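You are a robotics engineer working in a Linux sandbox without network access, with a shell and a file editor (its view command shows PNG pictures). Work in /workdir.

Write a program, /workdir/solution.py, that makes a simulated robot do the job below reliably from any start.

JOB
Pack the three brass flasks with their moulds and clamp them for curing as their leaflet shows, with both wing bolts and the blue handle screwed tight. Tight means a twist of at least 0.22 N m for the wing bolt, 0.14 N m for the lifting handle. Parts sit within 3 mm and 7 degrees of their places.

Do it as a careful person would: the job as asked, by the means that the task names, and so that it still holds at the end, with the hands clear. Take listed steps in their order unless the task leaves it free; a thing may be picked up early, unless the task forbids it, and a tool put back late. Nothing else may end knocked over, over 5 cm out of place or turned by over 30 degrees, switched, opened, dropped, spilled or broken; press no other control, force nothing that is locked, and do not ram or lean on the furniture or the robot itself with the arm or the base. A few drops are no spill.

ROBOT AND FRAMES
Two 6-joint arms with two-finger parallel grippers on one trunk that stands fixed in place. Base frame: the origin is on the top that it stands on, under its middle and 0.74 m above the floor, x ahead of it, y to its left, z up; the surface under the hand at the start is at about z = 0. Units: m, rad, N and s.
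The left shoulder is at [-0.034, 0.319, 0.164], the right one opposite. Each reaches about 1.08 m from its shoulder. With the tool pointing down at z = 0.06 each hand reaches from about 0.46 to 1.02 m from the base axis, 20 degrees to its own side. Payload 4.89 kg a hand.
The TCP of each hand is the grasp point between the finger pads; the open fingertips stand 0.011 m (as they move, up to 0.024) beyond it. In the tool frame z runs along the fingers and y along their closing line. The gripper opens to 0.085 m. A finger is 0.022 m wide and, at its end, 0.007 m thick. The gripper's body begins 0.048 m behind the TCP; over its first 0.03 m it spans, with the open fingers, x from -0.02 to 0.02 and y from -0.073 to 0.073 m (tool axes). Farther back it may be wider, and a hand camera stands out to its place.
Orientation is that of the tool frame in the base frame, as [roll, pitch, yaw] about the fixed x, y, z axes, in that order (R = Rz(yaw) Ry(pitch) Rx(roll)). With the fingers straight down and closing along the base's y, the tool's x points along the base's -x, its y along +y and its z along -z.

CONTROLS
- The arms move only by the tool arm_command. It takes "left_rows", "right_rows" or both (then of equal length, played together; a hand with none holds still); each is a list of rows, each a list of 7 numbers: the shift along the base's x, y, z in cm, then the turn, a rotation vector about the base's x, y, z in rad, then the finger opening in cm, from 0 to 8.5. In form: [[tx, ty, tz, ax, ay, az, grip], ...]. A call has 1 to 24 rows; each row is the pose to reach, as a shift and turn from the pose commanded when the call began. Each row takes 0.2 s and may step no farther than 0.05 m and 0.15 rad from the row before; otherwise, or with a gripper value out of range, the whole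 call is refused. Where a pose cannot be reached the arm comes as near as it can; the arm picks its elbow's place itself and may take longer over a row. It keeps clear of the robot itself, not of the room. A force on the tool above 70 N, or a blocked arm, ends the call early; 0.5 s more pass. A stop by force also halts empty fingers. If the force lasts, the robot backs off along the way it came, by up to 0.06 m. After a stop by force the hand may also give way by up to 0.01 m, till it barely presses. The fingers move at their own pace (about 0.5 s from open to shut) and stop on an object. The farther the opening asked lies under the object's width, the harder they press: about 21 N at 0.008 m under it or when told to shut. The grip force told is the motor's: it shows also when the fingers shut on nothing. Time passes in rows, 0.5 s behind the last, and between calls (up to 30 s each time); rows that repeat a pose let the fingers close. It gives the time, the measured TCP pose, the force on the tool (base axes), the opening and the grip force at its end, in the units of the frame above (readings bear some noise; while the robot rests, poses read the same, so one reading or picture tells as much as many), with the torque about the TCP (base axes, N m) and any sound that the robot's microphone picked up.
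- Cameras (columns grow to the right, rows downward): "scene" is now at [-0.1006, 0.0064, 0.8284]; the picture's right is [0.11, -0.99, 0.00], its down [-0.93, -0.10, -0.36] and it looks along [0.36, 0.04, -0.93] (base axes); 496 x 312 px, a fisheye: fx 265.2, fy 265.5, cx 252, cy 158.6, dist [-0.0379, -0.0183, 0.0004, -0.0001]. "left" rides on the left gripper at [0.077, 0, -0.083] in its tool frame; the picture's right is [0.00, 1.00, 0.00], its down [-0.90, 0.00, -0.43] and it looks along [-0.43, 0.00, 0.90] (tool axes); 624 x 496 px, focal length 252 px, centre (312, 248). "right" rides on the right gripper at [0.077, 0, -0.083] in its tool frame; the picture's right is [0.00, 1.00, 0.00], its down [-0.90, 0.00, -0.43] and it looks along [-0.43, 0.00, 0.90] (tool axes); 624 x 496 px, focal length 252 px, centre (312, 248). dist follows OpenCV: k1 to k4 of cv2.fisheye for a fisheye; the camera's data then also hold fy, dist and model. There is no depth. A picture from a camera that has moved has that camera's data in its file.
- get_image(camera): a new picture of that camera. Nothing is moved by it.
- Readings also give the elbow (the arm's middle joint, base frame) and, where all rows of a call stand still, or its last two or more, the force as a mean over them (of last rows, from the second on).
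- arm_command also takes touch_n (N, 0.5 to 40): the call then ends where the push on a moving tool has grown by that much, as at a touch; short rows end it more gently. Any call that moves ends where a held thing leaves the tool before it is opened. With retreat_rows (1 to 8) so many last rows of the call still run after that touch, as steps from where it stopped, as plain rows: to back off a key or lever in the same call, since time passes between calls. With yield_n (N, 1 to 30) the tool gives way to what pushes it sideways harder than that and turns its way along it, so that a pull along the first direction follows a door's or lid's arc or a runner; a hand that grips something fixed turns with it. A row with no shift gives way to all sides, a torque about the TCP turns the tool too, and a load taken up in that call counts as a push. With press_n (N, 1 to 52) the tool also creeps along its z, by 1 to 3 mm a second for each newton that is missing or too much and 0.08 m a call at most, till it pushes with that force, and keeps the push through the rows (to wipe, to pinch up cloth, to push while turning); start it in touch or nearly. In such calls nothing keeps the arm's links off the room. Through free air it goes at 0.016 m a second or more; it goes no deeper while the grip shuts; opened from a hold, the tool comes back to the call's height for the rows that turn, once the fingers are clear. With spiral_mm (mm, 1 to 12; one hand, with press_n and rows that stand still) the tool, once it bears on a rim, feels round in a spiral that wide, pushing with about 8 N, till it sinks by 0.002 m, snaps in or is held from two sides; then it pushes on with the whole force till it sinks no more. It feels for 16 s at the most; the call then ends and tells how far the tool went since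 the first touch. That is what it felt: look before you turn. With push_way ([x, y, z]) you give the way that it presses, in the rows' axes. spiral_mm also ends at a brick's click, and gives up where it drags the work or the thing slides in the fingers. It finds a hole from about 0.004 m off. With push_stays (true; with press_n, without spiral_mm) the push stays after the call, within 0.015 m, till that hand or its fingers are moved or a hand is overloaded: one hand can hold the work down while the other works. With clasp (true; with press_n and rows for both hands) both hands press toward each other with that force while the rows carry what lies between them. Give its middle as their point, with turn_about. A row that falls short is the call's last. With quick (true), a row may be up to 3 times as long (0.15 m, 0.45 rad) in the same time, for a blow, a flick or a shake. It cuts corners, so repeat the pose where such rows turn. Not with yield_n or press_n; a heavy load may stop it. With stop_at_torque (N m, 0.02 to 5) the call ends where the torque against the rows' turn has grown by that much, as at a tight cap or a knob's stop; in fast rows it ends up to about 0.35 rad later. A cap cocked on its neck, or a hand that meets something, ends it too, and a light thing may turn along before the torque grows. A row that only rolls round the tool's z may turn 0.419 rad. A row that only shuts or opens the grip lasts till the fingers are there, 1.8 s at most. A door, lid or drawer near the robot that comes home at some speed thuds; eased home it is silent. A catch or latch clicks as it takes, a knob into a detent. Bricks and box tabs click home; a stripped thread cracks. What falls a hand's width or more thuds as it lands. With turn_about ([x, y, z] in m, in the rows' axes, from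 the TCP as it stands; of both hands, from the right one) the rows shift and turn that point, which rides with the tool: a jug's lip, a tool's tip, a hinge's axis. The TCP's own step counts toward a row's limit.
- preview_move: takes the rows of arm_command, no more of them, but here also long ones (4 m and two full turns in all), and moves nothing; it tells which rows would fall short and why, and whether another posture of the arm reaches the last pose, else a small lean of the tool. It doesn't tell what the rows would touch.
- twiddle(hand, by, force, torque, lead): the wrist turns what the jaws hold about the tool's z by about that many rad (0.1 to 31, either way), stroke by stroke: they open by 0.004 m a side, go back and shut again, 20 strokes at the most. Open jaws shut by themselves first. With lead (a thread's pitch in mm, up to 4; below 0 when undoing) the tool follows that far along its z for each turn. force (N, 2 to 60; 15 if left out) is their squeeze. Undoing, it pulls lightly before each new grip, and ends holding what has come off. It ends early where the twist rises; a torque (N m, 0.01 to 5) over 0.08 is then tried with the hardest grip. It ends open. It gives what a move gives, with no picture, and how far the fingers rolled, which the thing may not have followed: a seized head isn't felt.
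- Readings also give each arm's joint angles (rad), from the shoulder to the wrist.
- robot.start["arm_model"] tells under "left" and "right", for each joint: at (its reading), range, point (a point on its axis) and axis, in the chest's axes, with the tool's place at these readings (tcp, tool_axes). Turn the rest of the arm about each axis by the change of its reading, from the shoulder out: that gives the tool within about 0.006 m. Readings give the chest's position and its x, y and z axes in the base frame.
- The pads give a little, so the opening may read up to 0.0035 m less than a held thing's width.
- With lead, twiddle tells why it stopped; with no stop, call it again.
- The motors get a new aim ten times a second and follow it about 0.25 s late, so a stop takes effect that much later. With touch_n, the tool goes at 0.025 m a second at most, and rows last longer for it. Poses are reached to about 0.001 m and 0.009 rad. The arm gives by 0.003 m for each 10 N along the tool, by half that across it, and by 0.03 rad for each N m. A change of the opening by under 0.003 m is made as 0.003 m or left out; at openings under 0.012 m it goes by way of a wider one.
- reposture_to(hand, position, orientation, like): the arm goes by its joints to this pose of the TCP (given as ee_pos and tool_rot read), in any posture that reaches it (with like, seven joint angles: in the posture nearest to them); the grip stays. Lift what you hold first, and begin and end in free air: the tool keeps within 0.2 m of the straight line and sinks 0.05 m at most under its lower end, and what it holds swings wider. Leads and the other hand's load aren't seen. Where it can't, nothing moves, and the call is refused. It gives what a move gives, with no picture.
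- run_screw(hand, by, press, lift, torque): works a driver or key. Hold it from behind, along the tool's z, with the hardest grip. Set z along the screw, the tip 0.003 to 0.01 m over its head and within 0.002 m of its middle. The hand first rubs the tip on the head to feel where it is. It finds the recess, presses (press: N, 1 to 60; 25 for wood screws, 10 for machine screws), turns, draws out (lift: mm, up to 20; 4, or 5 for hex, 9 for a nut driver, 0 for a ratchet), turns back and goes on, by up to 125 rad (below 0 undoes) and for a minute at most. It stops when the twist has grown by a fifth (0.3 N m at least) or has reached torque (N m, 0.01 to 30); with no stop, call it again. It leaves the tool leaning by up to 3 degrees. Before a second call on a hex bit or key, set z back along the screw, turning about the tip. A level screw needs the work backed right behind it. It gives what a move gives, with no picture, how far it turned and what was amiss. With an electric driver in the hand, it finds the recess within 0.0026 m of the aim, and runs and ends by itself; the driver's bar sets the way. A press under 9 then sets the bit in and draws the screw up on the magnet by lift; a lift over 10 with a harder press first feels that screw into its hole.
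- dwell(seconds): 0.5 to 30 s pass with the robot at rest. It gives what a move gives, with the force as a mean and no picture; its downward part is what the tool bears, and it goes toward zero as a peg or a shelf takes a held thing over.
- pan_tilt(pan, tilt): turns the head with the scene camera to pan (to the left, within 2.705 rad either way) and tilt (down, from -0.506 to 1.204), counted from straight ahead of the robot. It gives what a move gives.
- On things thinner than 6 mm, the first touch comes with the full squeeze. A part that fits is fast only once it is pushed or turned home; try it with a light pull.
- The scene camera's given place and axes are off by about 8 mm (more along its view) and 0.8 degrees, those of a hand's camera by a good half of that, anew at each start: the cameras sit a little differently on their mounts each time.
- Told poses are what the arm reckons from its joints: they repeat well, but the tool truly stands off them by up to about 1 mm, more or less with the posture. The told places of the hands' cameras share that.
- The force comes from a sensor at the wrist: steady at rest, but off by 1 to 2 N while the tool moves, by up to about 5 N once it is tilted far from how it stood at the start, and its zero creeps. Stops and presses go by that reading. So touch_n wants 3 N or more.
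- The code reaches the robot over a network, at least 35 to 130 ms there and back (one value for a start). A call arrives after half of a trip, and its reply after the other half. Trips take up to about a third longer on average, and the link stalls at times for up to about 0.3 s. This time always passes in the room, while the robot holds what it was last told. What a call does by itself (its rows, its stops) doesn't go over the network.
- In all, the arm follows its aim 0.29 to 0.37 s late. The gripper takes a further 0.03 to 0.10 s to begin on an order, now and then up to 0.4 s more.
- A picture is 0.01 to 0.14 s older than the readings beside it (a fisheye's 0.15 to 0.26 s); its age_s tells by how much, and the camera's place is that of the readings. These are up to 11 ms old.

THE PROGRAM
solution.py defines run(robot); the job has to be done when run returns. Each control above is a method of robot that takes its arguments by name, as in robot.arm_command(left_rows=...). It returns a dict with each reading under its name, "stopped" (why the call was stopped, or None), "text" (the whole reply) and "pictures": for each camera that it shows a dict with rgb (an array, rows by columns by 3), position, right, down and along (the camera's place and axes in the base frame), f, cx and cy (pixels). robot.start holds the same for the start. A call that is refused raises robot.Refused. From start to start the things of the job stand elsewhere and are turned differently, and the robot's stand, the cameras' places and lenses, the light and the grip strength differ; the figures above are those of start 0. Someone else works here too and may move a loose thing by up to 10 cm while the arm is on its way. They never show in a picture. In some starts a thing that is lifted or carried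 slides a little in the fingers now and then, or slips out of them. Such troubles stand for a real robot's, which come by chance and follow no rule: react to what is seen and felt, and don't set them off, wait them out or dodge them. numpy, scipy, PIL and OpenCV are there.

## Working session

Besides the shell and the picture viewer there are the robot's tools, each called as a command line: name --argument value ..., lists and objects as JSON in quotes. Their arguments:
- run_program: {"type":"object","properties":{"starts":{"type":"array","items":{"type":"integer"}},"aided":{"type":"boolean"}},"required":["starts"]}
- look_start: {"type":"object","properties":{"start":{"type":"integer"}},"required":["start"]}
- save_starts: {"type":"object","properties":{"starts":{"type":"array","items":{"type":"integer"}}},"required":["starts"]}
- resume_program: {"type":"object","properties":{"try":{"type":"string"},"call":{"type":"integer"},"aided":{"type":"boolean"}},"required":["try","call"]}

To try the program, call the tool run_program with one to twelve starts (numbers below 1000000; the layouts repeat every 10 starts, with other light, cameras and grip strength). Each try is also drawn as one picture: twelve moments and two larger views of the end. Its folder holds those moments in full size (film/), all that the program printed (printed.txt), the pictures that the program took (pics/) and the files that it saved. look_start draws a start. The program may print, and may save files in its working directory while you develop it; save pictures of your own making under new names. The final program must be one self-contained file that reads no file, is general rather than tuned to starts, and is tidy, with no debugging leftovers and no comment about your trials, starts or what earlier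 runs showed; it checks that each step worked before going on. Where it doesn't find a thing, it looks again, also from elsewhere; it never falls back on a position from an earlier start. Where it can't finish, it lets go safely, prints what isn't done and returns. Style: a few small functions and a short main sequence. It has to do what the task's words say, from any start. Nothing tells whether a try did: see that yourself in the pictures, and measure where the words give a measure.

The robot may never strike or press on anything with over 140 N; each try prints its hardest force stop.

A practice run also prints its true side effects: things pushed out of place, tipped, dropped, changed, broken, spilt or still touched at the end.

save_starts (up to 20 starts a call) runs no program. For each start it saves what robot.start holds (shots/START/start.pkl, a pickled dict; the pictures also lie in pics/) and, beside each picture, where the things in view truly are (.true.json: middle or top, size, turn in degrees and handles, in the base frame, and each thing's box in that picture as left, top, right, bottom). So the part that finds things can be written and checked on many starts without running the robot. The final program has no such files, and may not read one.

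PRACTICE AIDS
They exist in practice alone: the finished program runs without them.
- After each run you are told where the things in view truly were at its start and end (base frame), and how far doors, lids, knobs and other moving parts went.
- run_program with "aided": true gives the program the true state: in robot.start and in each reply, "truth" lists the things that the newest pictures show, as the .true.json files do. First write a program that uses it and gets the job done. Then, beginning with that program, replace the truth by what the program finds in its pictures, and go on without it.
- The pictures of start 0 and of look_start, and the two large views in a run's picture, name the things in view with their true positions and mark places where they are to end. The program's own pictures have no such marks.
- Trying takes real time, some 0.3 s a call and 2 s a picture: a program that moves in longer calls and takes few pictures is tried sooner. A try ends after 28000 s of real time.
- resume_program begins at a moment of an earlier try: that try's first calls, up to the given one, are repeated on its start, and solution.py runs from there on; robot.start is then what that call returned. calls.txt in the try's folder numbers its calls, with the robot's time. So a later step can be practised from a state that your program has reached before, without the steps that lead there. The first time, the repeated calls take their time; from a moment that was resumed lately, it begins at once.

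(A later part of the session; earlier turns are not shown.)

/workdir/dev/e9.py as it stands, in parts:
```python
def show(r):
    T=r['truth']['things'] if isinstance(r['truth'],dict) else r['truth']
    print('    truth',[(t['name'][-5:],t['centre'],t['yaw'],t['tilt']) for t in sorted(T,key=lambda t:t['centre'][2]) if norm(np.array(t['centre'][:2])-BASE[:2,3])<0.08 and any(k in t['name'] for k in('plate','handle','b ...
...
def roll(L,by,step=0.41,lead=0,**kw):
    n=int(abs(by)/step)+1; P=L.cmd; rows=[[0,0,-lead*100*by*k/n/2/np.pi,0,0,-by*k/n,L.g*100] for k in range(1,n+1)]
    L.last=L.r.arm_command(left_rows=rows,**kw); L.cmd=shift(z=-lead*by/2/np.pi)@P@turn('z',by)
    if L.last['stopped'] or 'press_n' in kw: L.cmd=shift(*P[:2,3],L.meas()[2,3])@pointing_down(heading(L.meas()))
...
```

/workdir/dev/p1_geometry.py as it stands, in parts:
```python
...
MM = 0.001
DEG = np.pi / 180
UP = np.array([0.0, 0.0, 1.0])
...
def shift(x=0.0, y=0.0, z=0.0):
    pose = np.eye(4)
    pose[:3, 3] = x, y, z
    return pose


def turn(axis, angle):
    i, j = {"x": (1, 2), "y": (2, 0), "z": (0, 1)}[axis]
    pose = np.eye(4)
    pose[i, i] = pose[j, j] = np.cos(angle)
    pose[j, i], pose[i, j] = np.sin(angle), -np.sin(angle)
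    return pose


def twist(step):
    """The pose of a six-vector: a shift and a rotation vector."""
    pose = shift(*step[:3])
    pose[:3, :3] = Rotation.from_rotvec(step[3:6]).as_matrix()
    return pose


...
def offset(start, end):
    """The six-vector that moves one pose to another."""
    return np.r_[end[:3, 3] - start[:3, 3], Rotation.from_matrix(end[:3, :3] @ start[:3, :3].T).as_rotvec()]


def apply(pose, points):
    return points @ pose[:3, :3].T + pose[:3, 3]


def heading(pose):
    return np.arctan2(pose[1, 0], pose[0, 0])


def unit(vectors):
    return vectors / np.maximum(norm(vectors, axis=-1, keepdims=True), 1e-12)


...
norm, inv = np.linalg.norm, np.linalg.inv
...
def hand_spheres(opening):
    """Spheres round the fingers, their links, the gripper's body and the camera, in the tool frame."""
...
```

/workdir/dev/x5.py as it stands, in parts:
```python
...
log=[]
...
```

```bash
cd /workdir; cat > dev/p2_shapes.py <<'E'


# ---------------------------------------------------------------- the parts, in mm

def rounded(a, b, r):
    angles = np.concatenate([np.linspace(k, k + 1, 5) for k in range(4)]) * np.pi / 2
    corners = np.repeat([[1, 1], [-1, 1], [-1, -1], [1, -1]], 5, axis=0) * [a - r, b - r]
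    return corners + r * np.c_[np.cos(angles), np.sin(angles)]


def circle(r, x=0.0, count=20):
    angles = np.arange(count) * 2 * np.pi / count
    return np.c_[x + r * np.cos(angles), r * np.sin(angles)]


def prism(outline, low, high=None, axes=(0, 1, 2)):
    """The two end faces of an extruded outline; with one height, the rim of a hole or a pocket."""
    return np.array([np.c_[outline, np.full(len(outline), z)][:, axes] for z in (low, high) if z is not None]) * MM


def planes_of(faces):
    """Twenty side planes and two end planes (normal, -distance) of a convex prism."""
    low, high = faces
    axis = unit(high[0] - low[0])
    sides = unit(np.cross(np.roll(low, -1, axis=0) - low, axis))
    sides *= np.sign(((low - low.mean(0)) * sides).sum())
    pick = np.arange(20) % len(low)
    normals, corners = np.vstack([sides[pick], -axis, axis]), np.vstack([low[pick], low[0], high[0]])
    return np.c_[normals, -(normals * corners).sum(1)]


def edges_of(faces):
    """Rows of: point, tangent, the normals of the two faces that meet there, 1 if it shows only as an outline."""
    first, ahead = faces[0], np.roll(faces, -1, axis=1)
    if len(faces) == 1:
        lines = [(first, ahead[0], UP, UP, 0)]
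    else:
        normals = planes_of(faces)[:, :3]
        sides = normals[:len(first)]
        lines = [(first, ahead[0], sides, normals[20], 0), (faces[1], ahead[1], sides, normals[21], 0),
                 (first, faces[1], sides, np.roll(sides, 1, axis=0), 1)]
    rows = []
    for *vectors, smooth in lines:
        for start, end, one, other in zip(*np.broadcast_arrays(*vectors)):
            count = max(1, round(norm(end - start) / 0.0025))
            rows += [np.r_[start + (k + 0.5) / count * (end - start), unit(end - start), one, other, smooth]
                     for k in range(count)]
    return np.array(rows)


class Kind:
    """A sort of part: its shape and colour, its width between the jaws and how low the fingertips may go."""

    def __init__(self, name, colour, prisms, width=0.0, tip=0.0, hollow=False, is_round=False):
        self.name, self.colour, self.hollow, self.is_round = name, np.array(colour), hollow, is_round
        self.width, self.tip = width * MM, tip * MM
        self.solids = np.array([planes_of(faces) for faces in prisms if len(faces) == 2])
        self.edges = np.vstack([edges_of(faces) for faces in prisms])
        self.points = self.edges[:, :3]


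class Thing:
    def __init__(self, kind, pose):
        self.kind, self.pose = kind, pose

    @property
    def solids(self):
        return self.kind.solids @ inv(self.pose)

    @property
    def place(self):
        return self.pose[:3, 3]


OCTAGON = np.array([(46, -8.1), (46, 8.1), (27.8, 24), (-27.8, 24), (-46, 8.1), (-46, -8.1), (-27.8, -24), (27.8, -24)])
POCKET = rounded(25.3, 15.2, 8.6)
WING = np.array([(-6, 129), (6, 129), (22, 142), (22, 150.5), (20.5, 152), (-20.5, 152), (-22, 150.5), (-22, 142)])
POSTS, RACK_HOLES, PINS = (-60, 60), (-52.5, 52.5), (-38.5, 38.5)
BRASS, STEEL = (-0.25, 0.8, -0.17), (0.0, 0.0, 0.0)

BASE = Kind("base", STEEL, [prism(rounded(73.7, 35.9, 11.6), 0, 14), prism(POCKET, 14)]
            + [prism(circle(9, x), 14, 62) for x in POSTS] + [prism(circle(6.7, x), 62) for x in POSTS])
LOWER = Kind("lower half", BRASS, [prism(OCTAGON, 3, 19), prism(rounded(30.8, 20.7, 13.1), 19)]
             + [prism(circle(2.5, x, 8), 19, 29.5) for x in PINS], width=48, tip=5)
UPPER = Kind("upper half", BRASS, [prism(OCTAGON, 0, 18), prism(rounded(29.9, 19.8, 12.4), 18)]
             + [prism(circle(2.7, x, 8), 18) for x in PINS], width=48, tip=3, hollow=True)
LID = Kind("lid", BRASS, [prism(OCTAGON, 3, 12), prism(POCKET, 12)], width=48, tip=4)
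MOULDS = [Kind(f"{name} mould", colour, [prism(rounded(29.3, 19.3, 12.5), 0, 19)], width=38.5, tip=13)
          for name, colour in (("yellow", (0.0, 0.95, -0.28)), ("blue", (0.0, -0.39, 0.08)), ("pink", (0.15, 0.44, 0.16)))]
PLATE = Kind("pressure plate", (-0.8, 0.0, 0.0), [prism(rounded(74.6, 18.8, 11.2), 3, 14), prism(circle(4.5, 0, 12), 14)]
             + [prism(circle(6.3, x, 12), 14, 20) for x in POSTS] + [prism(circle(4.6, x, 12), 20) for x in POSTS],
             width=38, tip=4.5)
SPRING = Kind("spring", (-0.4, 1.0, 0.45), [prism(circle(10.1), 0, 26), prism(circle(6.9), 26)],
              width=20, tip=9, is_round=True)
HANDLE = Kind("handle", (-0.4, -1.1, 0.0), [prism(circle(16.7), 37, 58), prism(circle(5, 0, 12), 10, 37),
                                            prism(circle(8), 7, 10), prism(circle(3.8, 0, 12), 0, 7)],
              width=34, tip=42, is_round=True)
BOLT = Kind("wing bolt", STEEL, [prism(WING, -2.75, 2.75, axes=(2, 0, 1)), prism(circle(6, 0, 12), 129, 141),
                                 prism(circle(11), 127, 129), prism(circle(3.75, 0, 12), 0, 127)], width=44, tip=140)
RACK = Kind("rack", STEEL, [prism(rounded(72, 18, 4), 0, 34)] + [prism(circle(4.3, x, 12), 34) for x in (0, *RACK_HOLES)])
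E
cat > dev/p3_vision.py <<'E'


# ---------------------------------------------------------------- seeing

CAMERA = shift(0.077, 0, -0.083) @ turn("y", -0.4443) @ turn("z", np.pi / 2)

# How far a pose is trusted before a fit: shifts and turns along the thing's own axes.
UPRIGHT = np.array([0.005, 0.005, 1e-5, 1e-4, 1e-4, 0.1])
LEANING = np.array([0.004, 0.004, 2e-4, 0.02, 0.02, 0.1])
LOOSE = np.array([0.004, 0.004, 0.004, 0.05, 0.05, 0.05])
IN_JAWS = np.array([0.004, 5e-4, 0.003, 0.005, 0.1, 0.005])
MOUNT = np.array([0.008, 0.008, 0.008, 0.015, 0.015, 0.015, 0.001])


class View:
    """A picture of a hand camera. `mount` is its arm's correction: six for the camera, one for the table's height."""

    def __init__(self, picture, mount, opening):
        rgb = np.log(cv2.GaussianBlur(picture["rgb"].astype("f4"), (0, 0), 0.6) + 12)
        red, green, blue = cv2.split(rgb)
        self.colours = np.dstack([(red + green + blue) / 3, (red - blue) * 1.2, (red + blue - 2 * green) * 0.6])
        self.focus, self.centre, self.mount = picture["f"], np.array([picture["cx"], picture["cy"]]), mount
        self.told = shift(*picture["position"])
        self.told[:3, :3] = Rotation.from_matrix(np.c_[picture["right"], picture["down"], picture["along"]]).as_matrix()
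        self.clear = np.zeros(red.shape, "u1")
        self.clear[4:-4, 4:-4] = 1
        spheres = hand_spheres(opening)
        for point, radius in zip(apply(inv(CAMERA @ twist(mount)), spheres[:, :3]), spheres[:, 3]):
            if point[2] > radius + 0.005:
                pixel = np.int32(self.centre + self.focus * point[:2] / point[2])
                cv2.circle(self.clear, pixel.tolist(), int(self.focus * radius / point[2]) + 2, 0, -1)
        plain = self.colours[::4, ::4][self.clear[::4, ::4] > 0]
        self.colours -= np.median(plain, axis=0)

    @property
    def pose(self):
        return shift(z=self.mount[6]) @ self.told @ twist(self.mount)

    def pixels(self, points):
        local = apply(inv(self.pose), points)
        return (self.centre + self.focus * local[..., :2] / np.maximum(local[..., 2:], 1e-3)).astype("f4")

    def shows(self, points):
        return cv2.remap(self.clear, np.atleast_2d(self.pixels(points))[None], None, cv2.INTER_NEAREST)[0] > 0


def hidden(solids, points, eye, skin):
    """Which points have a solid, thinned by skin, between them and the eye."""
    near = solids[..., :3] @ points.T + solids[..., 3:] + skin
    far = (solids[..., :3] @ eye + solids[..., 3] + skin)[..., None]
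    crossing = near / np.where(near == far, 1e-12, near - far)
    enter = np.where(near > 0, np.where(far > 0, 2, crossing), 0).max(1)
    leave = np.where(far > 0, np.where(near > 0, -1, crossing), 1).min(1)
    return (enter < leave).any(0)


def visible_edges(view, thing, scene):
    """The indices of the thing's edge points that the view should show."""
    edges, eye = thing.kind.edges, view.pose[:3, 3]
    own_eye = apply(inv(thing.pose), eye)
    facing = [((own_eye - edges[:, :3]) * edges[:, k:k + 3]).sum(1) > 0 for k in (6, 9)]
    points = apply(thing.pose, edges[:, :3])
    index = np.flatnonzero(np.where(edges[:, 12] > 0, facing[0] ^ facing[1], facing[0] | facing[1]) & view.shows(points))
    index = index[~hidden(thing.kind.solids, edges[index, :3], own_eye, 3e-4)]
    ray = unit(eye - points.mean(0))
    for other in scene:
        if other is not thing and len(index) and norm(np.cross(other.place - points.mean(0), ray)) < 0.16:
            index = index[~hidden(other.solids, points[index], eye, 2e-4)]
    return index


def match_edges(view, points, tangents, reach):
    """Looks across each edge for a step in colour; gives the normals, the steps' offsets and their strengths."""
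    pixels = view.pixels(points)
    along = unit(view.pixels(points + tangents * MM) - pixels)
    across = along[:, ::-1] * [1, -1]
    steps = np.arange(-reach - 1, reach + 1.01, 0.5)
    grid = pixels[:, None, None] + steps[:, None, None] * across[:, None, None] \
        + np.array([[-1.5], [0], [1.5]]) * along[:, None, None]
    samples = cv2.remap(view.colours, grid.reshape(len(points), -1, 2).astype("f4"), None, cv2.INTER_CUBIC,
                        borderMode=cv2.BORDER_REPLICATE).reshape(len(points), -1, 3, 3).mean(2)
    slope = norm(samples[:, 2:] - samples[:, :-2], axis=2)
    before, here, after, steps = slope[:, :-2], slope[:, 1:-1], slope[:, 2:], steps[2:-2]
    peaks = here * ((here >= before) & (here > after))
    best = np.arange(len(points)), np.argmax(np.sqrt(peaks) * np.exp(-0.8 * (steps / reach) ** 2), axis=1)
    between = (before - after)[best] / np.minimum((before - 2 * here + after)[best], -1e-6)
    return across, steps[best[1]] + 0.25 * np.clip(between, -1, 1), peaks[best]


def matches(view, thing, index, reach):
    """Offsets (px) and strengths of the picture's edges, and how they change with the thing's pose and the mount."""
    own, camera = thing.kind.edges[index], view.pose
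    points = apply(thing.pose, own[:, :3])
    across, offsets, strengths = match_edges(view, points, own[:, 3:6] @ thing.pose[:3, :3].T, reach)
    local = apply(inv(camera), points)
    in_camera = np.c_[across, -(across * local[:, :2]).sum(1) / local[:, 2]] * view.focus / local[:, 2:]
    in_base = in_camera @ camera[:3, :3].T
    in_thing = in_base @ thing.pose[:3, :3]
    return offsets, strengths, np.c_[in_thing, np.cross(own[:, :3] - thing.kind.points.mean(0), in_thing),
                                     -in_camera, -np.cross(local, in_camera), -in_base[:, 2]]


def fit(views, things, trust, scene=(), reaches=(7, 7, 5, 4, 3, 2, 2), mount=None):
    """Moves the things, and the camera's mount if given, till their edges lie on those in the views."""
    starts, count = [thing.pose for thing in things], 6 * len(things)
    stiffness = np.r_[np.tile(trust, len(things)), MOUNT * (1e-6 if mount is None else 1)] ** -2.0
    state = np.r_[np.zeros(count), np.zeros(7) if mount is None else mount]
    for turn_no, reach in enumerate(reaches):
        if turn_no % 3 == 0:
            seen = [(view, k, visible_edges(view, thing, scene)) for view in views for k, thing in enumerate(things)]
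        normal, pull = np.diag(stiffness), -stiffness * state
        for view, k, index in seen:
            if len(index) >= 8:
                offsets, strengths, slopes = matches(view, things[k], index, reach)
                weights = strengths ** 2 / (strengths ** 2 + 0.05 ** 2) / (1 + (offsets / (0.3 * reach)) ** 2)
                columns = np.r_[6 * k:6 * k + 6, count:count + 7]
                normal[np.ix_(columns, columns)] += slopes.T @ (slopes * weights[:, None])
                pull[columns] += slopes.T @ (weights * offsets)
        state += np.linalg.solve(normal, pull)
        for thing, start, step in zip(things, starts, state[:count].reshape(-1, 6)):
            middle = thing.kind.points.mean(0)
            thing.pose = start @ shift(*middle) @ twist(step) @ shift(*-middle)
        if mount is not None:
            mount[:] = state[count:]


def support(views, thing, scene=()):
    """The share of the thing's edges that the views bear out, 0 to 1; near views count most."""
    found = total = 0.0
    for view in views:
        index = visible_edges(view, thing, scene)
        if len(index) >= 8:
            offsets, strengths, slopes = matches(view, thing, index, 2)
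            weights = (slopes[:, :3] ** 2).sum(1)
            found += weights @ (np.minimum(strengths / 0.06, 1) * np.exp(-offsets ** 2))
            total += weights.sum()
    return found / max(total, 1e-9)


# ---------------------------------------------------------------- finding

CELL = 0.002
TABLE = np.stack(np.meshgrid(np.arange(0.0, 0.68, CELL), np.arange(-0.82, 0.32, CELL), indexing="ij"), axis=-1)


def mosaic(views, height):
    """The views seen from above at a height and blended: colours, and edges as doubled-angle vectors."""
    points = np.dstack([TABLE, np.full(TABLE.shape[:2], height)])
    total, weights = 0.0, 1e-3
    for view in views:
        pixels, rays = view.pixels(points), view.pose[:3, 3] - points
        colours = cv2.remap(view.colours, pixels, None, cv2.INTER_LINEAR)
        dx, dy = (cv2.Sobel(colours, cv2.CV_32F, *order, scale=0.125) for order in ((0, 1), (1, 0)))
        edges = np.dstack([(dx ** 2 - dy ** 2).sum(2), (2 * dx * dy).sum(2)])
        edges /= (dx ** 2 + dy ** 2).sum(2, keepdims=True) + 0.03 ** 2
        weight = cv2.remap(view.clear, pixels, None, cv2.INTER_NEAREST) * (rays[..., 2] / (rays ** 2).sum(2)) ** 6
        total, weights = total + np.dstack([colours, edges]) * weight[..., None], weights + weight
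    blend = (total / weights[..., None]).astype("f4")
    return blend[..., :3], cv2.GaussianBlur(blend[..., 3:], (0, 0), 0.9)


def correlate(image, points, values):
    """For each cell, the mean of image x values at the points around it."""
    cells = np.round(points / CELL).astype(int)
    half = np.abs(cells).max()
    kernel = np.zeros((2 * half + 1, 2 * half + 1), "f4")
    np.add.at(kernel, tuple((cells + half).T), values / len(points))
    return cv2.filter2D(image, -1, kernel, borderType=cv2.BORDER_CONSTANT)


def proposals(views, kind, rest, count):
    """The likeliest poses of a kind that lies as `rest` does, each with how well its colour agrees."""
    edges = kind.edges[(kind.edges[:, 12] == 0) & (np.maximum(kind.edges[:, 6:9] @ rest[2, :3], kind.edges[:, 9:12] @ rest[2, :3]) > 0.5)]
    points, tangents = apply(rest, edges[:, :3]), edges[:, 3:6] @ rest[:3, :3].T
    height = np.median(points[:, 2])
    level = np.abs(points[:, 2] - height) < 0.008
    points, angles = points[level, :2], 2 * np.arctan2(tangents[level, 1], tangents[level, 0])
    colours, steps = mosaic(views, height)
    spread = np.r_[0.4, [0.12 + 0.22 * norm(kind.colour[1:])] * 2]
    alike = np.exp(-0.5 * (((colours - kind.colour) / spread) ** 2).sum(2)).astype("f4")
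    scores, tints, yaws = [], [], np.arange(0, np.pi, np.pi if kind.is_round else 10 * DEG)
    for yaw in yaws:
        turned = points @ turn("z", yaw)[:2, :2].T
        tint = correlate(alike, turned * 0.92, 1.0)
        if not kind.is_round:
            middle = correlate(alike, turned * 0.3, 1.0)
            tint *= 1 - middle if kind.hollow else np.sqrt(np.abs(middle))
        outline = correlate(steps[..., 0].copy(), turned, -np.cos(angles + 2 * yaw)) \
            + correlate(steps[..., 1].copy(), turned, -np.sin(angles + 2 * yaw))
        scores.append(outline * tint)
        tints.append(tint)
    scores = np.array(scores)
    best = scores.max(0)
    peaks = np.argwhere((best == cv2.dilate(best, np.ones((15, 15)))) & (best > 0.02))
    found = []
    for i, j in sorted(peaks, key=lambda cell: -best[tuple(cell)])[:count]:
        k = scores[:, i, j].argmax()
        found.append((Thing(kind, shift(*TABLE[i, j]) @ turn("z", yaws[k] - np.pi) @ rest), tints[k][i, j], best[i, j]))
    return found
E
cat > dev/lib.py <<'E'
import sys,pickle,json,time,os
sys.path.insert(0,'/workdir')
from dev.tools import gain,grid
for _f in os.environ.get('PARTS','p1_geometry p2_shapes p3_vision').split(): exec(compile(open(f'/workdir/dev/{_f}.py').read(),_f,'exec'))
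np.set_printoptions(precision=4,suppress=True,linewidth=200)
def things_of(r): return r['truth']['things'] if isinstance(r['truth'],dict) else r['truth']
def true_things(s):
    seen={}
    for c in ['scene','right','left']:
        for t in json.load(open(f'/workdir/shots/{s}/pics/000_{c}.true.json'))['things']: seen[(t['name'],tuple(t['centre']))]=t
    for _,r in pickle.load(open(f'/workdir/runs/006_start{s}/log.pkl','rb')):
        for t in things_of(r): seen[(t['name'],tuple(t['centre']))]=t
    return list(seen.values())
def load_views(s,mount,tags=('survey',)):
    return [View(r['pictures']['left'],mount,.085) for t,r in pickle.load(open(f'/workdir/runs/006_start{s}/log.pkl','rb')) if t in tags]
def draw(view,things,scene=(),k=2):
    im=np.clip(np.exp(np.dstack([view.colours[...,0]-view.colours[...,1]/2.4+view.colours[...,2]/3.6,view.colours[...,0]-view.colours[...,2]/1.8,view.colours[...,0]+view.colours[...,1]/2.4+view.colours[...,2]/3.6]))*135-12,0,255).astype('u1')
    im=cv2.resize(im,None,fx=k,fy=k,interpolation=cv2.INTER_CUBIC)
    for t in things:
        ix=visible_edges(view,t,scene)
        if len(ix):
            for u in view.pixels(apply(t.pose,t.kind.points[ix])): 
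                x,y=int(round((u[0]+.5)*k-.5)),int(round((u[1]+.5)*k-.5)); im[y:y+2,x:x+2]=(255,0,255)
    return im
E
cat > dev/t1.py <<'E'
from lib import *
KEY={'base':'base','lower half':'lower','upper half':'upper','lid':'lid','pressure plate':'plate','spring':'spring','handle':'handle','rack':'rack'}
for s in map(int,sys.argv[1:]):
    T=true_things(s); mount=np.zeros(7); V=load_views(s,mount); t0=time.time(); print('start',s)
    for kind,n in [(LOWER,3),(UPPER,3),(LID,3),*[(m,1) for m in MOULDS],(PLATE,1),(SPRING,2),(BASE,1),(HANDLE,1),(RACK,1)]:
        out=[]
        for th,tint,sc in proposals(V,kind,shift(z=.027 if kind is HANDLE else 0),n+3):
            fit(V,[th],UPRIGHT); d=min([norm(np.array(t['centre'][:2])-th.place[:2]) for t in T if KEY.get(kind.name,'mould') in t['name']]+[.999])
            out.append('%s%.2f/%.2f/%.2f'%('*' if d<.008 else '?' if d>.9 else ' ',sc,tint,support(V,th)))
        print('  %-14s'%kind.name,' '.join(out))
    print(time.time()-t0)
E
cd dev; python t1.py 0 3 6
```

```text
start 0
  lower half      0.65/0.91/0.36 *0.63/0.74/0.64  0.62/0.86/0.35 *0.62/0.75/0.63  0.60/0.86/0.35 *0.56/0.68/0.49
  upper half     *0.52/0.71/0.65 *0.44/0.55/0.45 *0.43/0.53/0.51  0.12/0.20/0.33  0.07/0.26/0.23  0.06/0.27/0.28
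  lid            *0.71/0.95/0.61  0.67/0.85/0.49 *0.67/0.86/0.48 *0.67/0.89/0.59  0.67/0.86/0.50  0.62/0.83/0.47
  yellow mould   *0.56/0.63/0.58  0.36/0.49/0.48  0.33/0.59/0.35  0.31/0.45/0.60
  blue mould     *0.52/0.62/0.62  0.05/0.12/0.22  0.03/0.20/0.25  0.03/0.08/0.34
  pink mould     *0.60/0.74/0.61 *0.05/0.07/0.59  0.05/0.12/0.37  0.04/0.13/0.43
  pressure plate *0.42/0.81/0.58  0.14/0.79/0.27  0.13/0.59/0.28  0.12/0.47/0.29
  spring          0.49/0.82/0.31 *0.39/0.58/0.56 *0.37/0.58/0.62  0.34/0.93/0.26  0.27/0.83/0.31
  base           *0.47/0.87/0.53  0.28/0.87/0.19  0.28/0.86/0.24  0.25/0.80/0.18
  handle         ?0.25/0.75/0.29 ?0.16/0.88/0.32 ?0.15/0.75/0.33 ?0.10/0.84/0.21
  rack           ?0.29/0.96/0.25 ?0.24/0.94/0.32 ?0.23/0.90/0.29 ?0.23/0.96/0.31
8.113309860229492
start 3
  lower half     *0.57/0.77/0.62 *0.57/0.78/0.50 *0.54/0.76/0.57  0.52/0.86/0.35  0.48/0.76/0.39  0.44/0.74/0.39
  upper half     *0.45/0.66/0.48 *0.34/0.48/0.48 *0.30/0.44/0.48  0.09/0.18/0.38  0.06/0.27/0.32  0.06/0.25/0.39
  lid             0.61/0.84/0.56  0.59/0.84/0.46 *0.58/0.91/0.50  0.56/0.82/0.52 *0.54/0.80/0.47  0.52/0.78/0.49
  yellow mould   *0.47/0.59/0.57  0.32/0.45/0.54  0.28/0.42/0.55  0.27/0.42/0.51
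  blue mould     *0.45/0.60/0.52  0.07/0.17/0.32  0.03/0.21/0.38  0.02/0.09/0.38
  pink mould     *0.53/0.73/0.45  0.05/0.14/0.54 *0.05/0.07/0.57  0.04/0.11/0.48
  pressure plate *0.30/0.76/0.48  0.14/0.82/0.45  0.11/0.77/0.44  0.11/0.56/0.37
  spring          0.45/0.76/0.42  0.33/0.95/0.38 *0.29/0.54/0.44 *0.27/0.50/0.53  0.26/0.89/0.51
  base           *0.41/0.85/0.50  0.26/0.89/0.29  0.24/0.87/0.25  0.20/0.85/0.32
  handle         ?0.19/0.89/0.40 ?0.14/0.56/0.29 ?0.12/0.81/0.35 ?0.11/0.52/0.45
  rack           ?0.24/0.96/0.30 ?0.21/0.88/0.38 ?0.20/0.88/0.33 ?0.20/0.91/0.33
8.211782693862915
start 6
  lower half     *0.63/0.77/0.46 *0.60/0.75/0.49  0.56/0.82/0.29 *0.55/0.71/0.34  0.54/0.72/0.29  0.52/0.69/0.28
  upper half     *0.53/0.71/0.38 *0.49/0.65/0.41 *0.44/0.60/0.41  0.10/0.18/0.23  0.08/0.20/0.35  0.06/0.27/0.27
  lid             0.64/0.83/0.48  0.64/0.81/0.47 *0.61/0.87/0.38  0.60/0.80/0.39  0.53/0.76/0.41  0.53/0.78/0.43
  yellow mould   *0.44/0.55/0.39  0.39/0.61/0.32  0.39/0.62/0.31  0.35/0.59/0.37
  blue mould     *0.49/0.63/0.45  0.04/0.13/0.29  0.04/0.17/0.32  0.04/0.12/0.31
  pink mould     *0.53/0.68/0.40  0.07/0.15/0.33  0.06/0.15/0.35 *0.06/0.08/0.40
  pressure plate *0.45/0.81/0.39  0.14/0.76/0.20  0.12/0.67/0.22  0.12/0.78/0.21
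  spring         *0.34/0.57/0.41 *0.29/0.54/0.39  0.23/0.87/0.28  0.22/0.84/0.20  0.18/0.60/0.28
  base           *0.53/0.86/0.43  0.32/0.82/0.28  0.31/0.81/0.26  0.27/0.86/0.14
  handle         ?0.22/0.87/0.37 ?0.11/0.51/0.24 ?0.11/0.51/0.24 ?0.10/0.50/0.28
  rack           ?0.35/0.91/0.19 ?0.31/0.85/0.33 ?0.25/0.90/0.23 ?0.25/0.84/0.24
8.183769464492798
```

```bash
cd /workdir/dev; cat > t2.py <<'E'
from lib import *
KEY={'base':'base','lower half':'lower','upper half':'upper','lid':'lid','pressure plate':'plate','spring':'spring','handle':'handle','rack':'rack'}
for s in map(int,sys.argv[1:]):
    T=true_things(s); mount=np.zeros(7); V=load_views(s,mount); t0=time.time()
    A=[th for kind,n in [(UPPER,3),(MOULDS[1],1),(MOULDS[2],1),(PLATE,1),(BASE,1)] for th,_,_ in proposals(V,kind,np.eye(4),n)]
    fit(V,A,UPRIGHT,A,(9,9,7,6,5,4,3,3),mount); m1=mount.copy()
    V2=V+load_views(s,mount,('calib',)); fit(V2,A,UPRIGHT,A,(9,7,6,5,4,3,2,2,2),mount)
    print('start',s,(m1*1000).round(1),(mount*1000).round(1),'%.1f s'%(time.time()-t0))
    for kind,n in [(LOWER,3),(UPPER,3),(LID,3),*[(m,1) for m in MOULDS[:1]],(PLATE,1),(SPRING,2),(BASE,1),(HANDLE,1),(RACK,1)]:
        out=[]
        for th,tint,sc in proposals(V,kind,shift(z=.027 if kind is HANDLE else 0),n+3):
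            fit(V2,[th],UPRIGHT,reaches=(4,4,3,2,2)); d=min([norm(np.array(t['centre'][:2])-th.place[:2]) for t in T if KEY.get(kind.name,'mould') in t['name']]+[.999])
            out.append('%s%.2f/%.2f/%.2f'%('*' if d<.008 else '?' if d>.9 else ' ',sc,tint,support(V2,th,A if kind in(LOWER,LID) else ()))+(' (%.3f,%.3f,%.0f)'%(*th.place[:2],heading(th.pose)/DEG) if d>.9 else ''))
        print('  %-14s'%kind.name,' '.join(out))
E
python t2.py 0 3 6
```

```text
start 0 [-1.   0.1  6.   4.   0.2 -2.   1.6] [-1.7  0.3  5.6  4.   1.8 -1.3  1. ] 4.4 s
  lower half      0.65/0.91/0.25 *0.63/0.73/0.65  0.62/0.86/0.32  0.62/0.83/0.30 *0.60/0.72/0.67 *0.53/0.64/0.74
  upper half     *0.52/0.69/0.71 *0.46/0.57/0.74 *0.44/0.53/0.77  0.12/0.19/0.24  0.07/0.27/0.26  0.06/0.26/0.30
  lid            *0.70/0.93/0.79  0.70/0.86/0.48  0.69/0.86/0.42 *0.68/0.87/0.70 *0.66/0.84/0.69  0.60/0.80/0.41
  yellow mould   *0.57/0.63/0.66  0.35/0.48/0.48  0.34/0.60/0.31  0.31/0.45/0.43
  pressure plate *0.44/0.81/0.74  0.14/0.79/0.26  0.13/0.54/0.26  0.12/0.74/0.25
  spring          0.48/0.81/0.32 *0.38/0.61/0.58 *0.37/0.56/0.58  0.33/0.94/0.22  0.29/0.87/0.34
  base           *0.47/0.85/0.57  0.28/0.88/0.21  0.28/0.85/0.22  0.25/0.84/0.25
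  handle         ?0.26/0.80/0.28 (0.254,0.290,-180) ?0.21/0.89/0.46 (0.465,-0.370,-180) ?0.12/0.63/0.28 (0.545,-0.200,179) ?0.11/0.85/0.21 (0.490,-0.384,179)
  rack           ?0.29/0.97/0.23 (0.496,-0.220,-90) ?0.24/0.94/0.28 (0.504,0.079,-90) ?0.23/0.97/0.27 (0.503,0.041,-91) ?0.22/0.89/0.22 (0.267,-0.141,-90)
start 3 [ -0.8   1.7   5.4  -4.3   6.8 -12.4   1.9] [ -2.5   2.3   5.2  -3.8  10.7 -10.8   1.4] 4.3 s
  lower half      0.60/0.90/0.40 *0.56/0.67/0.74 *0.56/0.67/0.77 *0.56/0.67/0.80  0.56/0.81/0.37  0.54/0.80/0.36
  upper half     *0.51/0.70/0.71 *0.43/0.57/0.56 *0.41/0.53/0.75  0.11/0.19/0.39  0.06/0.28/0.36  0.06/0.30/0.43
  lid             0.69/0.88/0.51 *0.67/0.94/0.73  0.67/0.85/0.51  0.63/0.84/0.50 *0.62/0.83/0.73 *0.59/0.80/0.71
  yellow mould   *0.55/0.62/0.65  0.33/0.42/0.47  0.29/0.55/0.43  0.28/0.57/0.38
  pressure plate *0.36/0.78/0.72  0.14/0.80/0.42  0.12/0.72/0.48  0.12/0.63/0.37
  spring          0.43/0.78/0.37 *0.37/0.51/0.66 *0.35/0.53/0.69  0.31/0.92/0.37  0.26/0.86/0.41
  base           *0.52/0.85/0.81  0.28/0.90/0.29  0.24/0.97/0.23  0.23/0.81/0.35
  handle         ?0.23/0.87/0.33 (0.240,0.295,-179) ?0.18/0.85/0.43 (0.468,-0.369,-179) ?0.13/0.65/0.42 (0.541,-0.192,179) ?0.11/0.79/0.32 (0.493,-0.384,-179)
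  rack           ?0.26/0.97/0.27 (0.356,-0.162,-90) ?0.23/0.91/0.29 (0.285,-0.442,-79) ?0.20/0.93/0.29 (0.543,-0.547,-180) ?0.20/0.92/0.27 (0.499,-0.547,180)
start 6 [ 0.7  2.3 -4.4  0.8 -8.6  2.6  2.5] [-0.5  2.3 -5.3 -0.2 -5.4  3.4  1.4] 4.4 s
  lower half     *0.64/0.74/0.73 *0.64/0.75/0.66  0.62/0.89/0.30  0.60/0.78/0.26 *0.59/0.70/0.68  0.59/0.78/0.36
  upper half     *0.56/0.73/0.68 *0.52/0.65/0.71 *0.45/0.58/0.71  0.11/0.19/0.26  0.08/0.20/0.36  0.06/0.30/0.28
  lid             0.69/0.86/0.43  0.68/0.86/0.44  0.66/0.84/0.41 *0.65/0.91/0.55 *0.59/0.82/0.58 *0.56/0.83/0.38
  yellow mould   *0.56/0.63/0.61  0.40/0.63/0.35  0.39/0.74/0.34  0.37/0.64/0.32
  pressure plate *0.47/0.80/0.65  0.12/0.68/0.20  0.11/0.79/0.22  0.11/0.70/0.18
  spring         *0.39/0.55/0.54 *0.36/0.59/0.52  0.30/0.87/0.30  0.28/0.83/0.18  0.17/0.56/0.30
  base           *0.56/0.86/0.69  0.32/0.80/0.25  0.31/0.82/0.25  0.28/0.87/0.14
  handle         ?0.21/0.87/0.50 (0.448,-0.557,178) ?0.15/0.66/0.27 (0.542,-0.396,178) ?0.13/0.93/0.20 (0.242,0.122,-179) ?0.12/0.87/0.19 (0.461,-0.585,179)
  rack           ?0.36/0.92/0.18 (0.346,-0.353,-79) ?0.31/0.84/0.31 (0.394,0.253,-90) ?0.27/0.91/0.22 (0.311,-0.352,-80) ?0.26/0.84/0.19 (0.499,-0.570,-50)
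```

```bash
cd /workdir/dev; cat > t3.py <<'E'
from lib import *
mount=np.array([-1.7,.3,5.6,4,1.8,-1.3,1])*1e-3
A=pickle.load(open('../runs/008_start0/log.pkl','rb')); B=pickle.load(open('../runs/011_start0/log.pkl','rb'))
def vw(L,i): r=L[i][1]; return View(r['pictures']['left'],mount,r['last']['left_grip_width'])
R=shift(.4665,-.3708)@turn('z',-101*DEG)
rack=Thing(RACK,R); h=Thing(HANDLE,R@shift(z=.027)); b=[Thing(BOLT,R@shift(x*MM,0,.005)) for x in RACK_HOLES]
V=[vw(A,13),vw(A,14)]+load_views(0,mount)[2:5]; W=[vw(A,15),vw(B,0),vw(B,5)]
sc=[rack,h,*b]
fit(V+W,[rack],UPRIGHT,sc); fit(V,[h],UPRIGHT,sc); fit(V+W[:2],b,LEANING,sc)
for t in sc: print(t.kind.name,offset(R,t.pose)*1000,t.place,support(V,t,sc))
def c(v,ts,x,y,s=200): return cv2.resize(draw(v,ts,ts,3)[y*3:(y+s)*3,x*3:(x+s)*3],(630,630),interpolation=cv2.INTER_AREA)
hv=vw(A,17); hh=Thing(HANDLE,shift(.289,-.1425,.152)); fit([hv],[hh],LOOSE); print(hh.place,support([hv],hh))
cv2.imwrite('../tmp/a.png',grid([c(V[0],sc,250,150),c(V[1],sc,210,130,230),c(V[2],sc,340,160),c(V[3],sc,420,0),c(W[2],[rack,b[1]],210,80),c(hv,[hh],210,180)],3))
E
python t3.py
```

```text
rack [-3.591  -1.6744 -0.      0.002  -0.0063  1.4068] [ 0.4629 -0.3725 -0.    ] 0.4721170936794611
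handle [  0.561   -0.8946  27.0006  -0.0016  -0.0017 -66.3706] [ 0.4671 -0.3717  0.027 ] 0.6376865856342779
wing bolt [  9.0834  49.7861   5.0939   0.1065  -2.7045 -73.4392] [ 0.4756 -0.321   0.0051] 0.47638508115802136
wing bolt [ -9.7249 -51.0431   5.7435  14.6932 -23.6189 -11.2847] [ 0.4568 -0.4218  0.0057] 0.6196279596924695
[ 0.2886 -0.1433  0.1541] 0.6566656349320058
```

View /workdir/tmp/a.png

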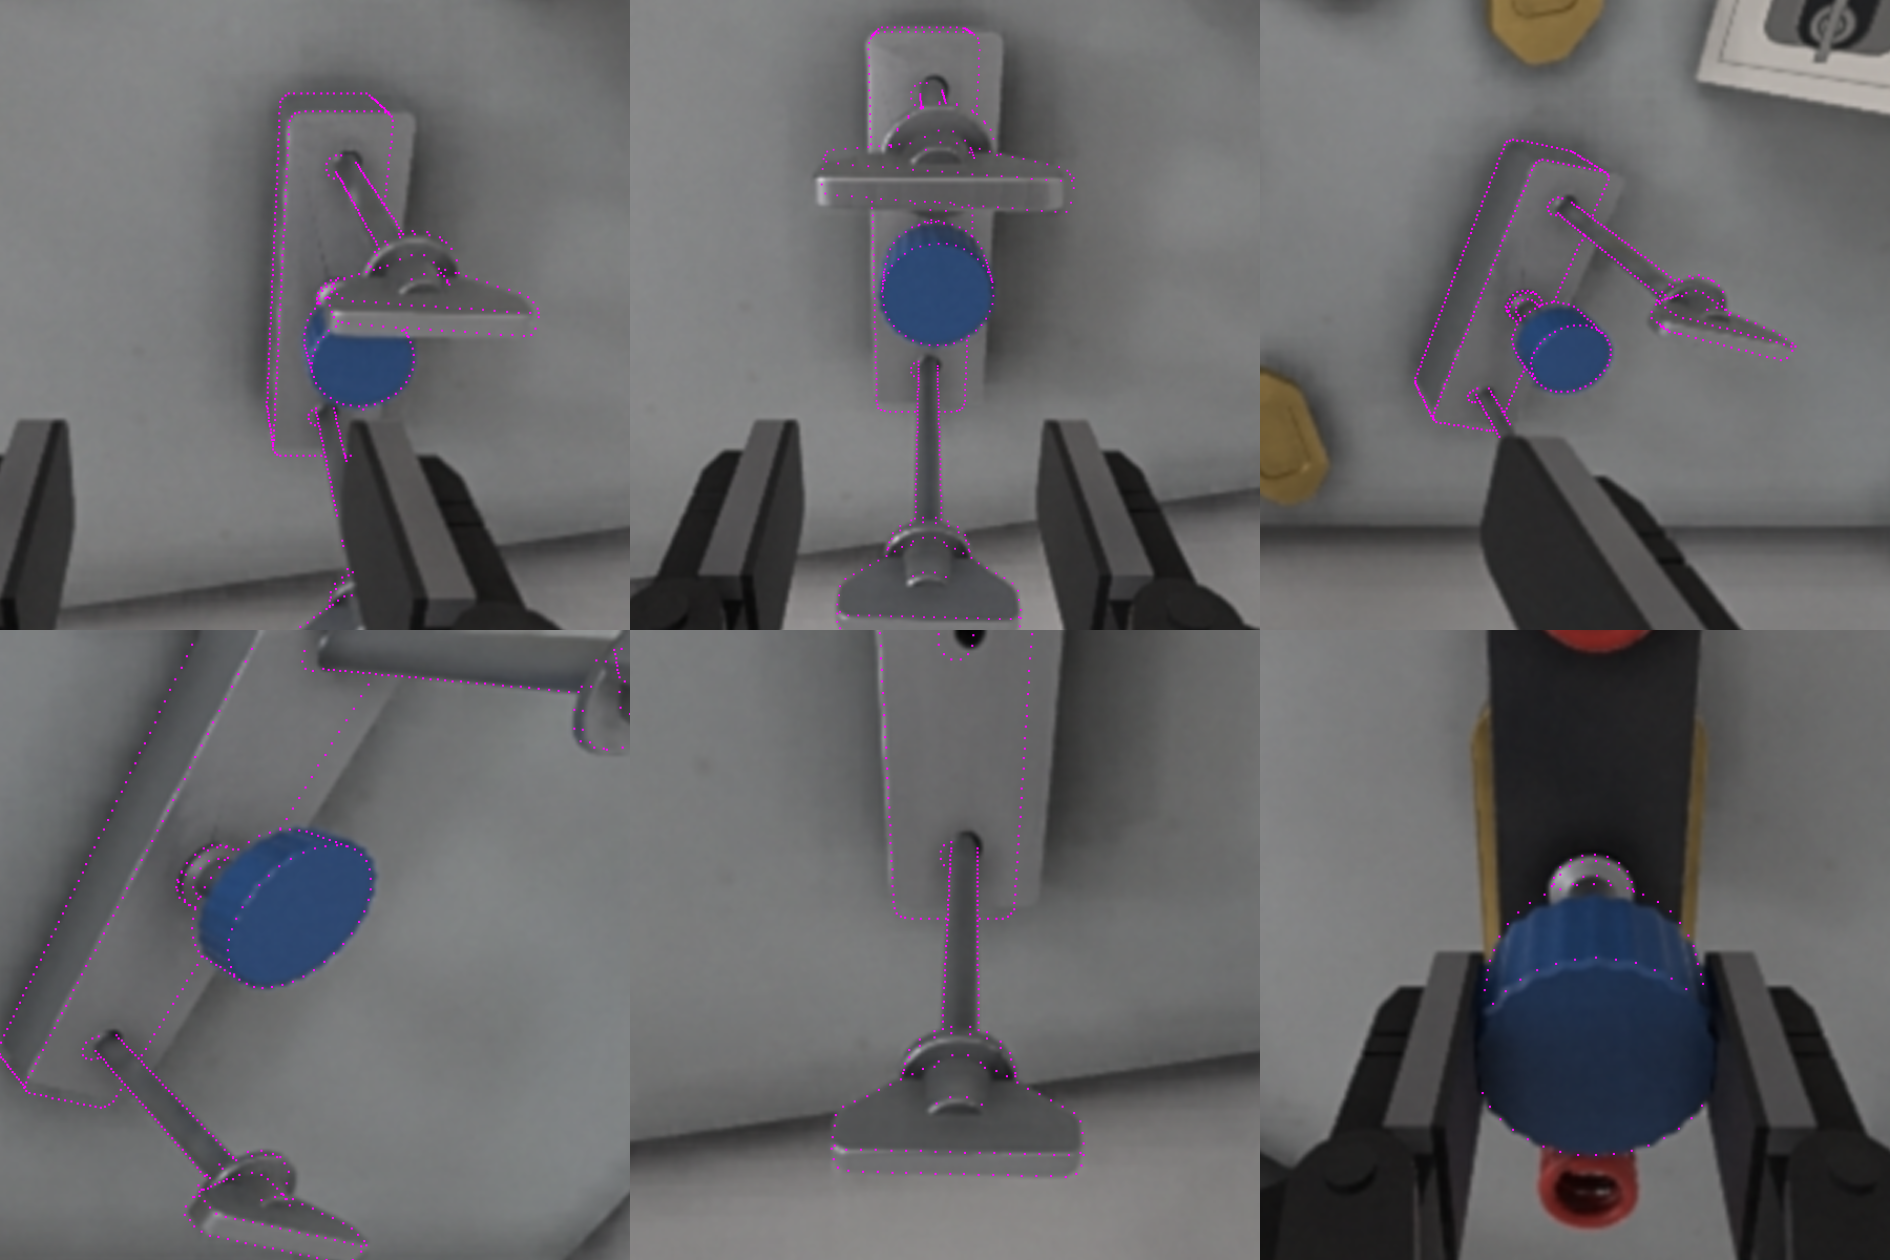

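```bash
cd /workdir/dev; cat > t4.py <<'E'
from lib import *
mount=np.array([-1.7,.3,5.6,4,1.8,-1.3,1])*1e-3
ld=lambda n: pickle.load(open(f'../runs/{n}/log.pkl','rb'))
A=ld('008_start0'); B=ld('011_start0'); C=ld('007_start0'); D=ld('004_start0')
def vw(L,i): r=L[i][1]; return View(r['pictures']['left'],mount,r['last']['left_grip_width'] if 'last' in r else .085)
def octo(a,b,c,d): return np.array([(a,-d),(a,d),(c,b),(-c,b),(-a,d),(-a,-d),(-c,-b),(c,-b)])
def wing(a,z0,w,z1,c,top): return np.array([(-a,z0),(a,z0),(w,z1),(w,top-c),(w-c,top),(c-w,top),(-w,top-c),(-w,z1)])
M={'rack':(lambda a,b,r,h,hr,x:[prism(rounded(a,b,r),0,h)]+[prism(circle(hr,k,12),h) for k in(0,-x,x)],[72,22,4,34,4.3,52.5]),
 'handle':(lambda r,z0,top,sr,cr,c1:[prism(circle(r),z0,top),prism(circle(sr,0,12),c1,z0),prism(circle(cr),7,c1),prism(circle(3.8,0,12),0,7)],[16.7,39,58,5,8,10]),
 'bolt':(lambda a,z1,w,c,top,t,hr,hz,wr,w0,w1,sr:[prism(wing(a,w1,w,z1,c,top),-t,t,axes=(2,0,1)),prism(circle(hr,0,12),w1,hz),prism(circle(wr),w0,w1),prism(circle(sr,0,12),0,w0)],[6,142,22,1.5,152,2.75,5.5,144,11,127,129.5,3.75]),
 'lower':(lambda a,b,c,d,z0,z1,ca,cb,cr,pr,pz:[prism(octo(a,b,c,d),z0,z1),prism(rounded(ca,cb,cr),z1)]+[prism(circle(pr,x,8),z1,pz) for x in PINS],[46,24,27.8,8.1,3,19,30.8,20.7,13.1,2.5,29.5]),
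 'upper':(lambda a,b,c,d,z1,ca,cb,cr,pr:[prism(octo(a,b,c,d),0,z1),prism(rounded(ca,cb,cr),z1)]+[prism(circle(pr,x,8),z1) for x in PINS],[46,24,27.8,8.1,18,29.9,19.8,12.4,2.7]),
 'lid':(lambda a,b,c,d,z0,z1,ca,cb,cr:[prism(octo(a,b,c,d),z0,z1),prism(rounded(ca,cb,cr),z1)],[46,24,27.8,8.1,3,12,25.3,15.2,8.6]),
 'mould':(lambda a,b,r,z:[prism(rounded(a,b,r),0,z)],[29.3,19.3,12.5,19]),
 'plate':(lambda a,b,r,z0,z1,h,cr,cz,hr:[prism(rounded(a,b,r),z0,z1),prism(circle(h,0,12),z1)]+[prism(circle(cr,x,12),z1,cz) for x in POSTS]+[prism(circle(hr,x,12),cz) for x in POSTS],[74.6,18.8,11.2,3,14,4.5,6.3,20,4.6]),
 'base':(lambda a,b,r,z,pa,pb,pr,R,pz,cr:[prism(rounded(a,b,r),0,z),prism(rounded(pa,pb,pr),z)]+[prism(circle(R,x),z,pz) for x in POSTS]+[prism(circle(cr,x),pz) for x in POSTS],[73.7,35.9,11.6,14,25.3,15.2,8.6,9,62,6.7]),
 'spring':(lambda r,z,i:[prism(circle(r),0,z),prism(circle(i),z)],[10.1,26,6.9])}
def refine(name,items,scene,it=(4,4,3,3,2,2,2,2)):
    f,p=M[name]; p0=np.array(p,float); p=p0.copy()
    for reach in it:
        K=Kind(name,STEEL,f(*p)); dP=[]
        for e in np.eye(len(p)):
            q=Kind(name,STEEL,f(*(p+1e-4*e))).points
            dP.append((q-K.points)/1e-4 if len(q)==len(K.points) else (K.points-Kind(name,STEEL,f(*(p-1e-4*e))).points)/1e-4)
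        dP=np.stack(dP,-1); n=len(p)+6*len(items); H=np.zeros((n,n)); g=np.zeros(n); H[:len(p),:len(p)]=np.eye(len(p))/1.5**2; g[:len(p)]=(p0-p)/1.5**2
        for k,(th,views,trust) in enumerate(items):
            th.kind=K; o=len(p)+6*k; H[o:o+6,o:o+6]+=np.diag(trust**-2.)
            for v in views:
                ix=visible_edges(v,th,scene)
                if len(ix)<8: continue
                off,st,J=matches(v,th,ix,reach); w=st**2/(st**2+.05**2)/(1+(off/(.3*reach))**2); F=np.zeros((len(ix),n)); F[:,:len(p)]=np.einsum('ni,nik->nk',J[:,:3],dP[ix]); F[:,o:o+6]=J[:,:6]
                H+=F.T@(F*w[:,None]); g+=F.T@(w*off)
        d=np.linalg.solve(H,g); p+=d[:len(p)]; m=K.points.mean(0)
        for k,(th,_,_) in enumerate(items): th.pose=th.pose@shift(*m)@twist(d[len(p)+6*k:][:6])@shift(*-m)
    print(name,dict(zip(f.__code__.co_varnames,p.round(1).tolist())),[round(support(v,t,scene),2) for t,v,_ in items])
R=shift(.4665,-.3708)@turn('z',-101*DEG)
rack=Thing(RACK,R); h=Thing(HANDLE,R@shift(z=.027)); b=[Thing(BOLT,R@shift(x*MM,0,.005)) for x in RACK_HOLES]
V=[vw(A,13),vw(A,14)]+load_views(0,mount)[2:5]+[vw(D,41),vw(D,42)]; W=[vw(A,15),vw(B,0),vw(B,5)]; sc=[rack,h,*b]
refine('rack',[(rack,V+W+[vw(B,1),vw(B,6)],UPRIGHT)],sc); print(rack.place)
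refine('handle',[(h,V,UPRIGHT)],sc)
fit(V+W[:2],b,LEANING,sc); LEANING[2]=1e-5
for t in b: t.pose[2,3]=.005
refine('bolt',[(b[0],V+W[:2],LEANING),(b[1],V+W,LEANING)],sc)
for t in b: print(apply(inv(rack.pose),apply(t.pose,np.array([[0,0,.029],[0,0,.15]])))*1000)
V=[vw(D,i) for i in range(len(D)) if 'left' in D[i][1]['pictures']][:41]
K={'base':BASE,'lower':LOWER,'upper':UPPER,'lid':LID,'mould':MOULDS[0],'plate':PLATE,'spring':SPRING}
T=[(k,Thing(K[k],shift(*t['centre'][:2])@turn('z',t['yaw']*DEG))) for t in true_things(0) for k in K if k in t['name']]; sc=[t for _,t in T]
fit(V[::2],sc,UPRIGHT,sc,(4,3,2,2),mount); print(mount*1000)
for k in K: refine(k,[(t,[v for v in V if norm(v.pose[:3,3]-t.place)<.26],UPRIGHT) for n,t in T if n==k],sc,(3,2,2,2))
E
python t4.py
```

```text
rack {'a': 70.1, 'b': 22.2, 'r': 4.3, 'h': 33.4, 'hr': 4.3, 'x': 52.3} [np.float64(0.74)]
[ 0.4669 -0.3717  0.    ]
handle {'r': 17.0, 'z0': 42.1, 'top': 58.0, 'sr': 5.0, 'cr': 6.5, 'c1': 7.8} [np.float64(0.8)]
bolt {'a': 8.2, 'z1': 144.1, 'w': 21.7, 'c': 2.2, 'top': 153.5, 't': 2.9, 'hr': 6.0, 'hz': 144.7, 'wr': 10.7, 'w0': 129.1, 'w1': 131.0, 'sr': 3.8} [np.float64(0.71), np.float64(0.78)]
[[-51.8647  -0.8648  33.9814]
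 [-50.4603  -3.0729 154.9531]]
[[ 51.9585  -0.9879  33.9848]
 [ 53.6364  -3.4774 154.9476]]
[-1.9455  0.3986  6.1357  4.6263  1.8431 -1.4437  1.2463]
base {'a': 73.8, 'b': 35.9, 'r': 11.7, 'z': 14.2, 'pa': 25.3, 'pb': 15.2, 'pr': 8.9, 'R': 9.0, 'pz': 62.7, 'cr': 6.6} [np.float64(0.73)]
lower {'a': 45.7, 'b': 23.9, 'c': 27.7, 'd': 8.1, 'z0': 3.2, 'z1': 18.6, 'ca': 30.8, 'cb': 20.7, 'cr': 13.2, 'pr': 2.4, 'pz': 29.0} [np.float64(0.82), np.float64(0.75), np.float64(0.74)]
upper {'a': 45.8, 'b': 23.9, 'c': 27.9, 'd': 8.1, 'z1': 17.8, 'ca': 29.9, 'cb': 19.9, 'cr': 12.5, 'pr': 2.8} [np.float64(0.74), np.float64(0.64), np.float64(0.65)]
lid {'a': 45.8, 'b': 23.8, 'c': 27.9, 'd': 8.1, 'z0': 4.1, 'z1': 12.2, 'ca': 25.3, 'cb': 15.2, 'cr': 8.9} [np.float64(0.95), 0.0, np.float64(0.83)]
mould {'a': 29.5, 'b': 19.4, 'r': 12.8, 'z': 19.3} [np.float64(0.57), np.float64(0.64), np.float64(0.6)]
plate {'a': 74.5, 'b': 18.8, 'r': 10.7, 'z0': 3.4, 'z1': 14.3, 'h': 4.4, 'cr': 5.8, 'cz': 20.0, 'hr': 4.5} [np.float64(0.68)]
spring {'r': 10.0, 'z': 25.4, 'i': 6.8} [np.float64(0.7), np.float64(0.66)]
```

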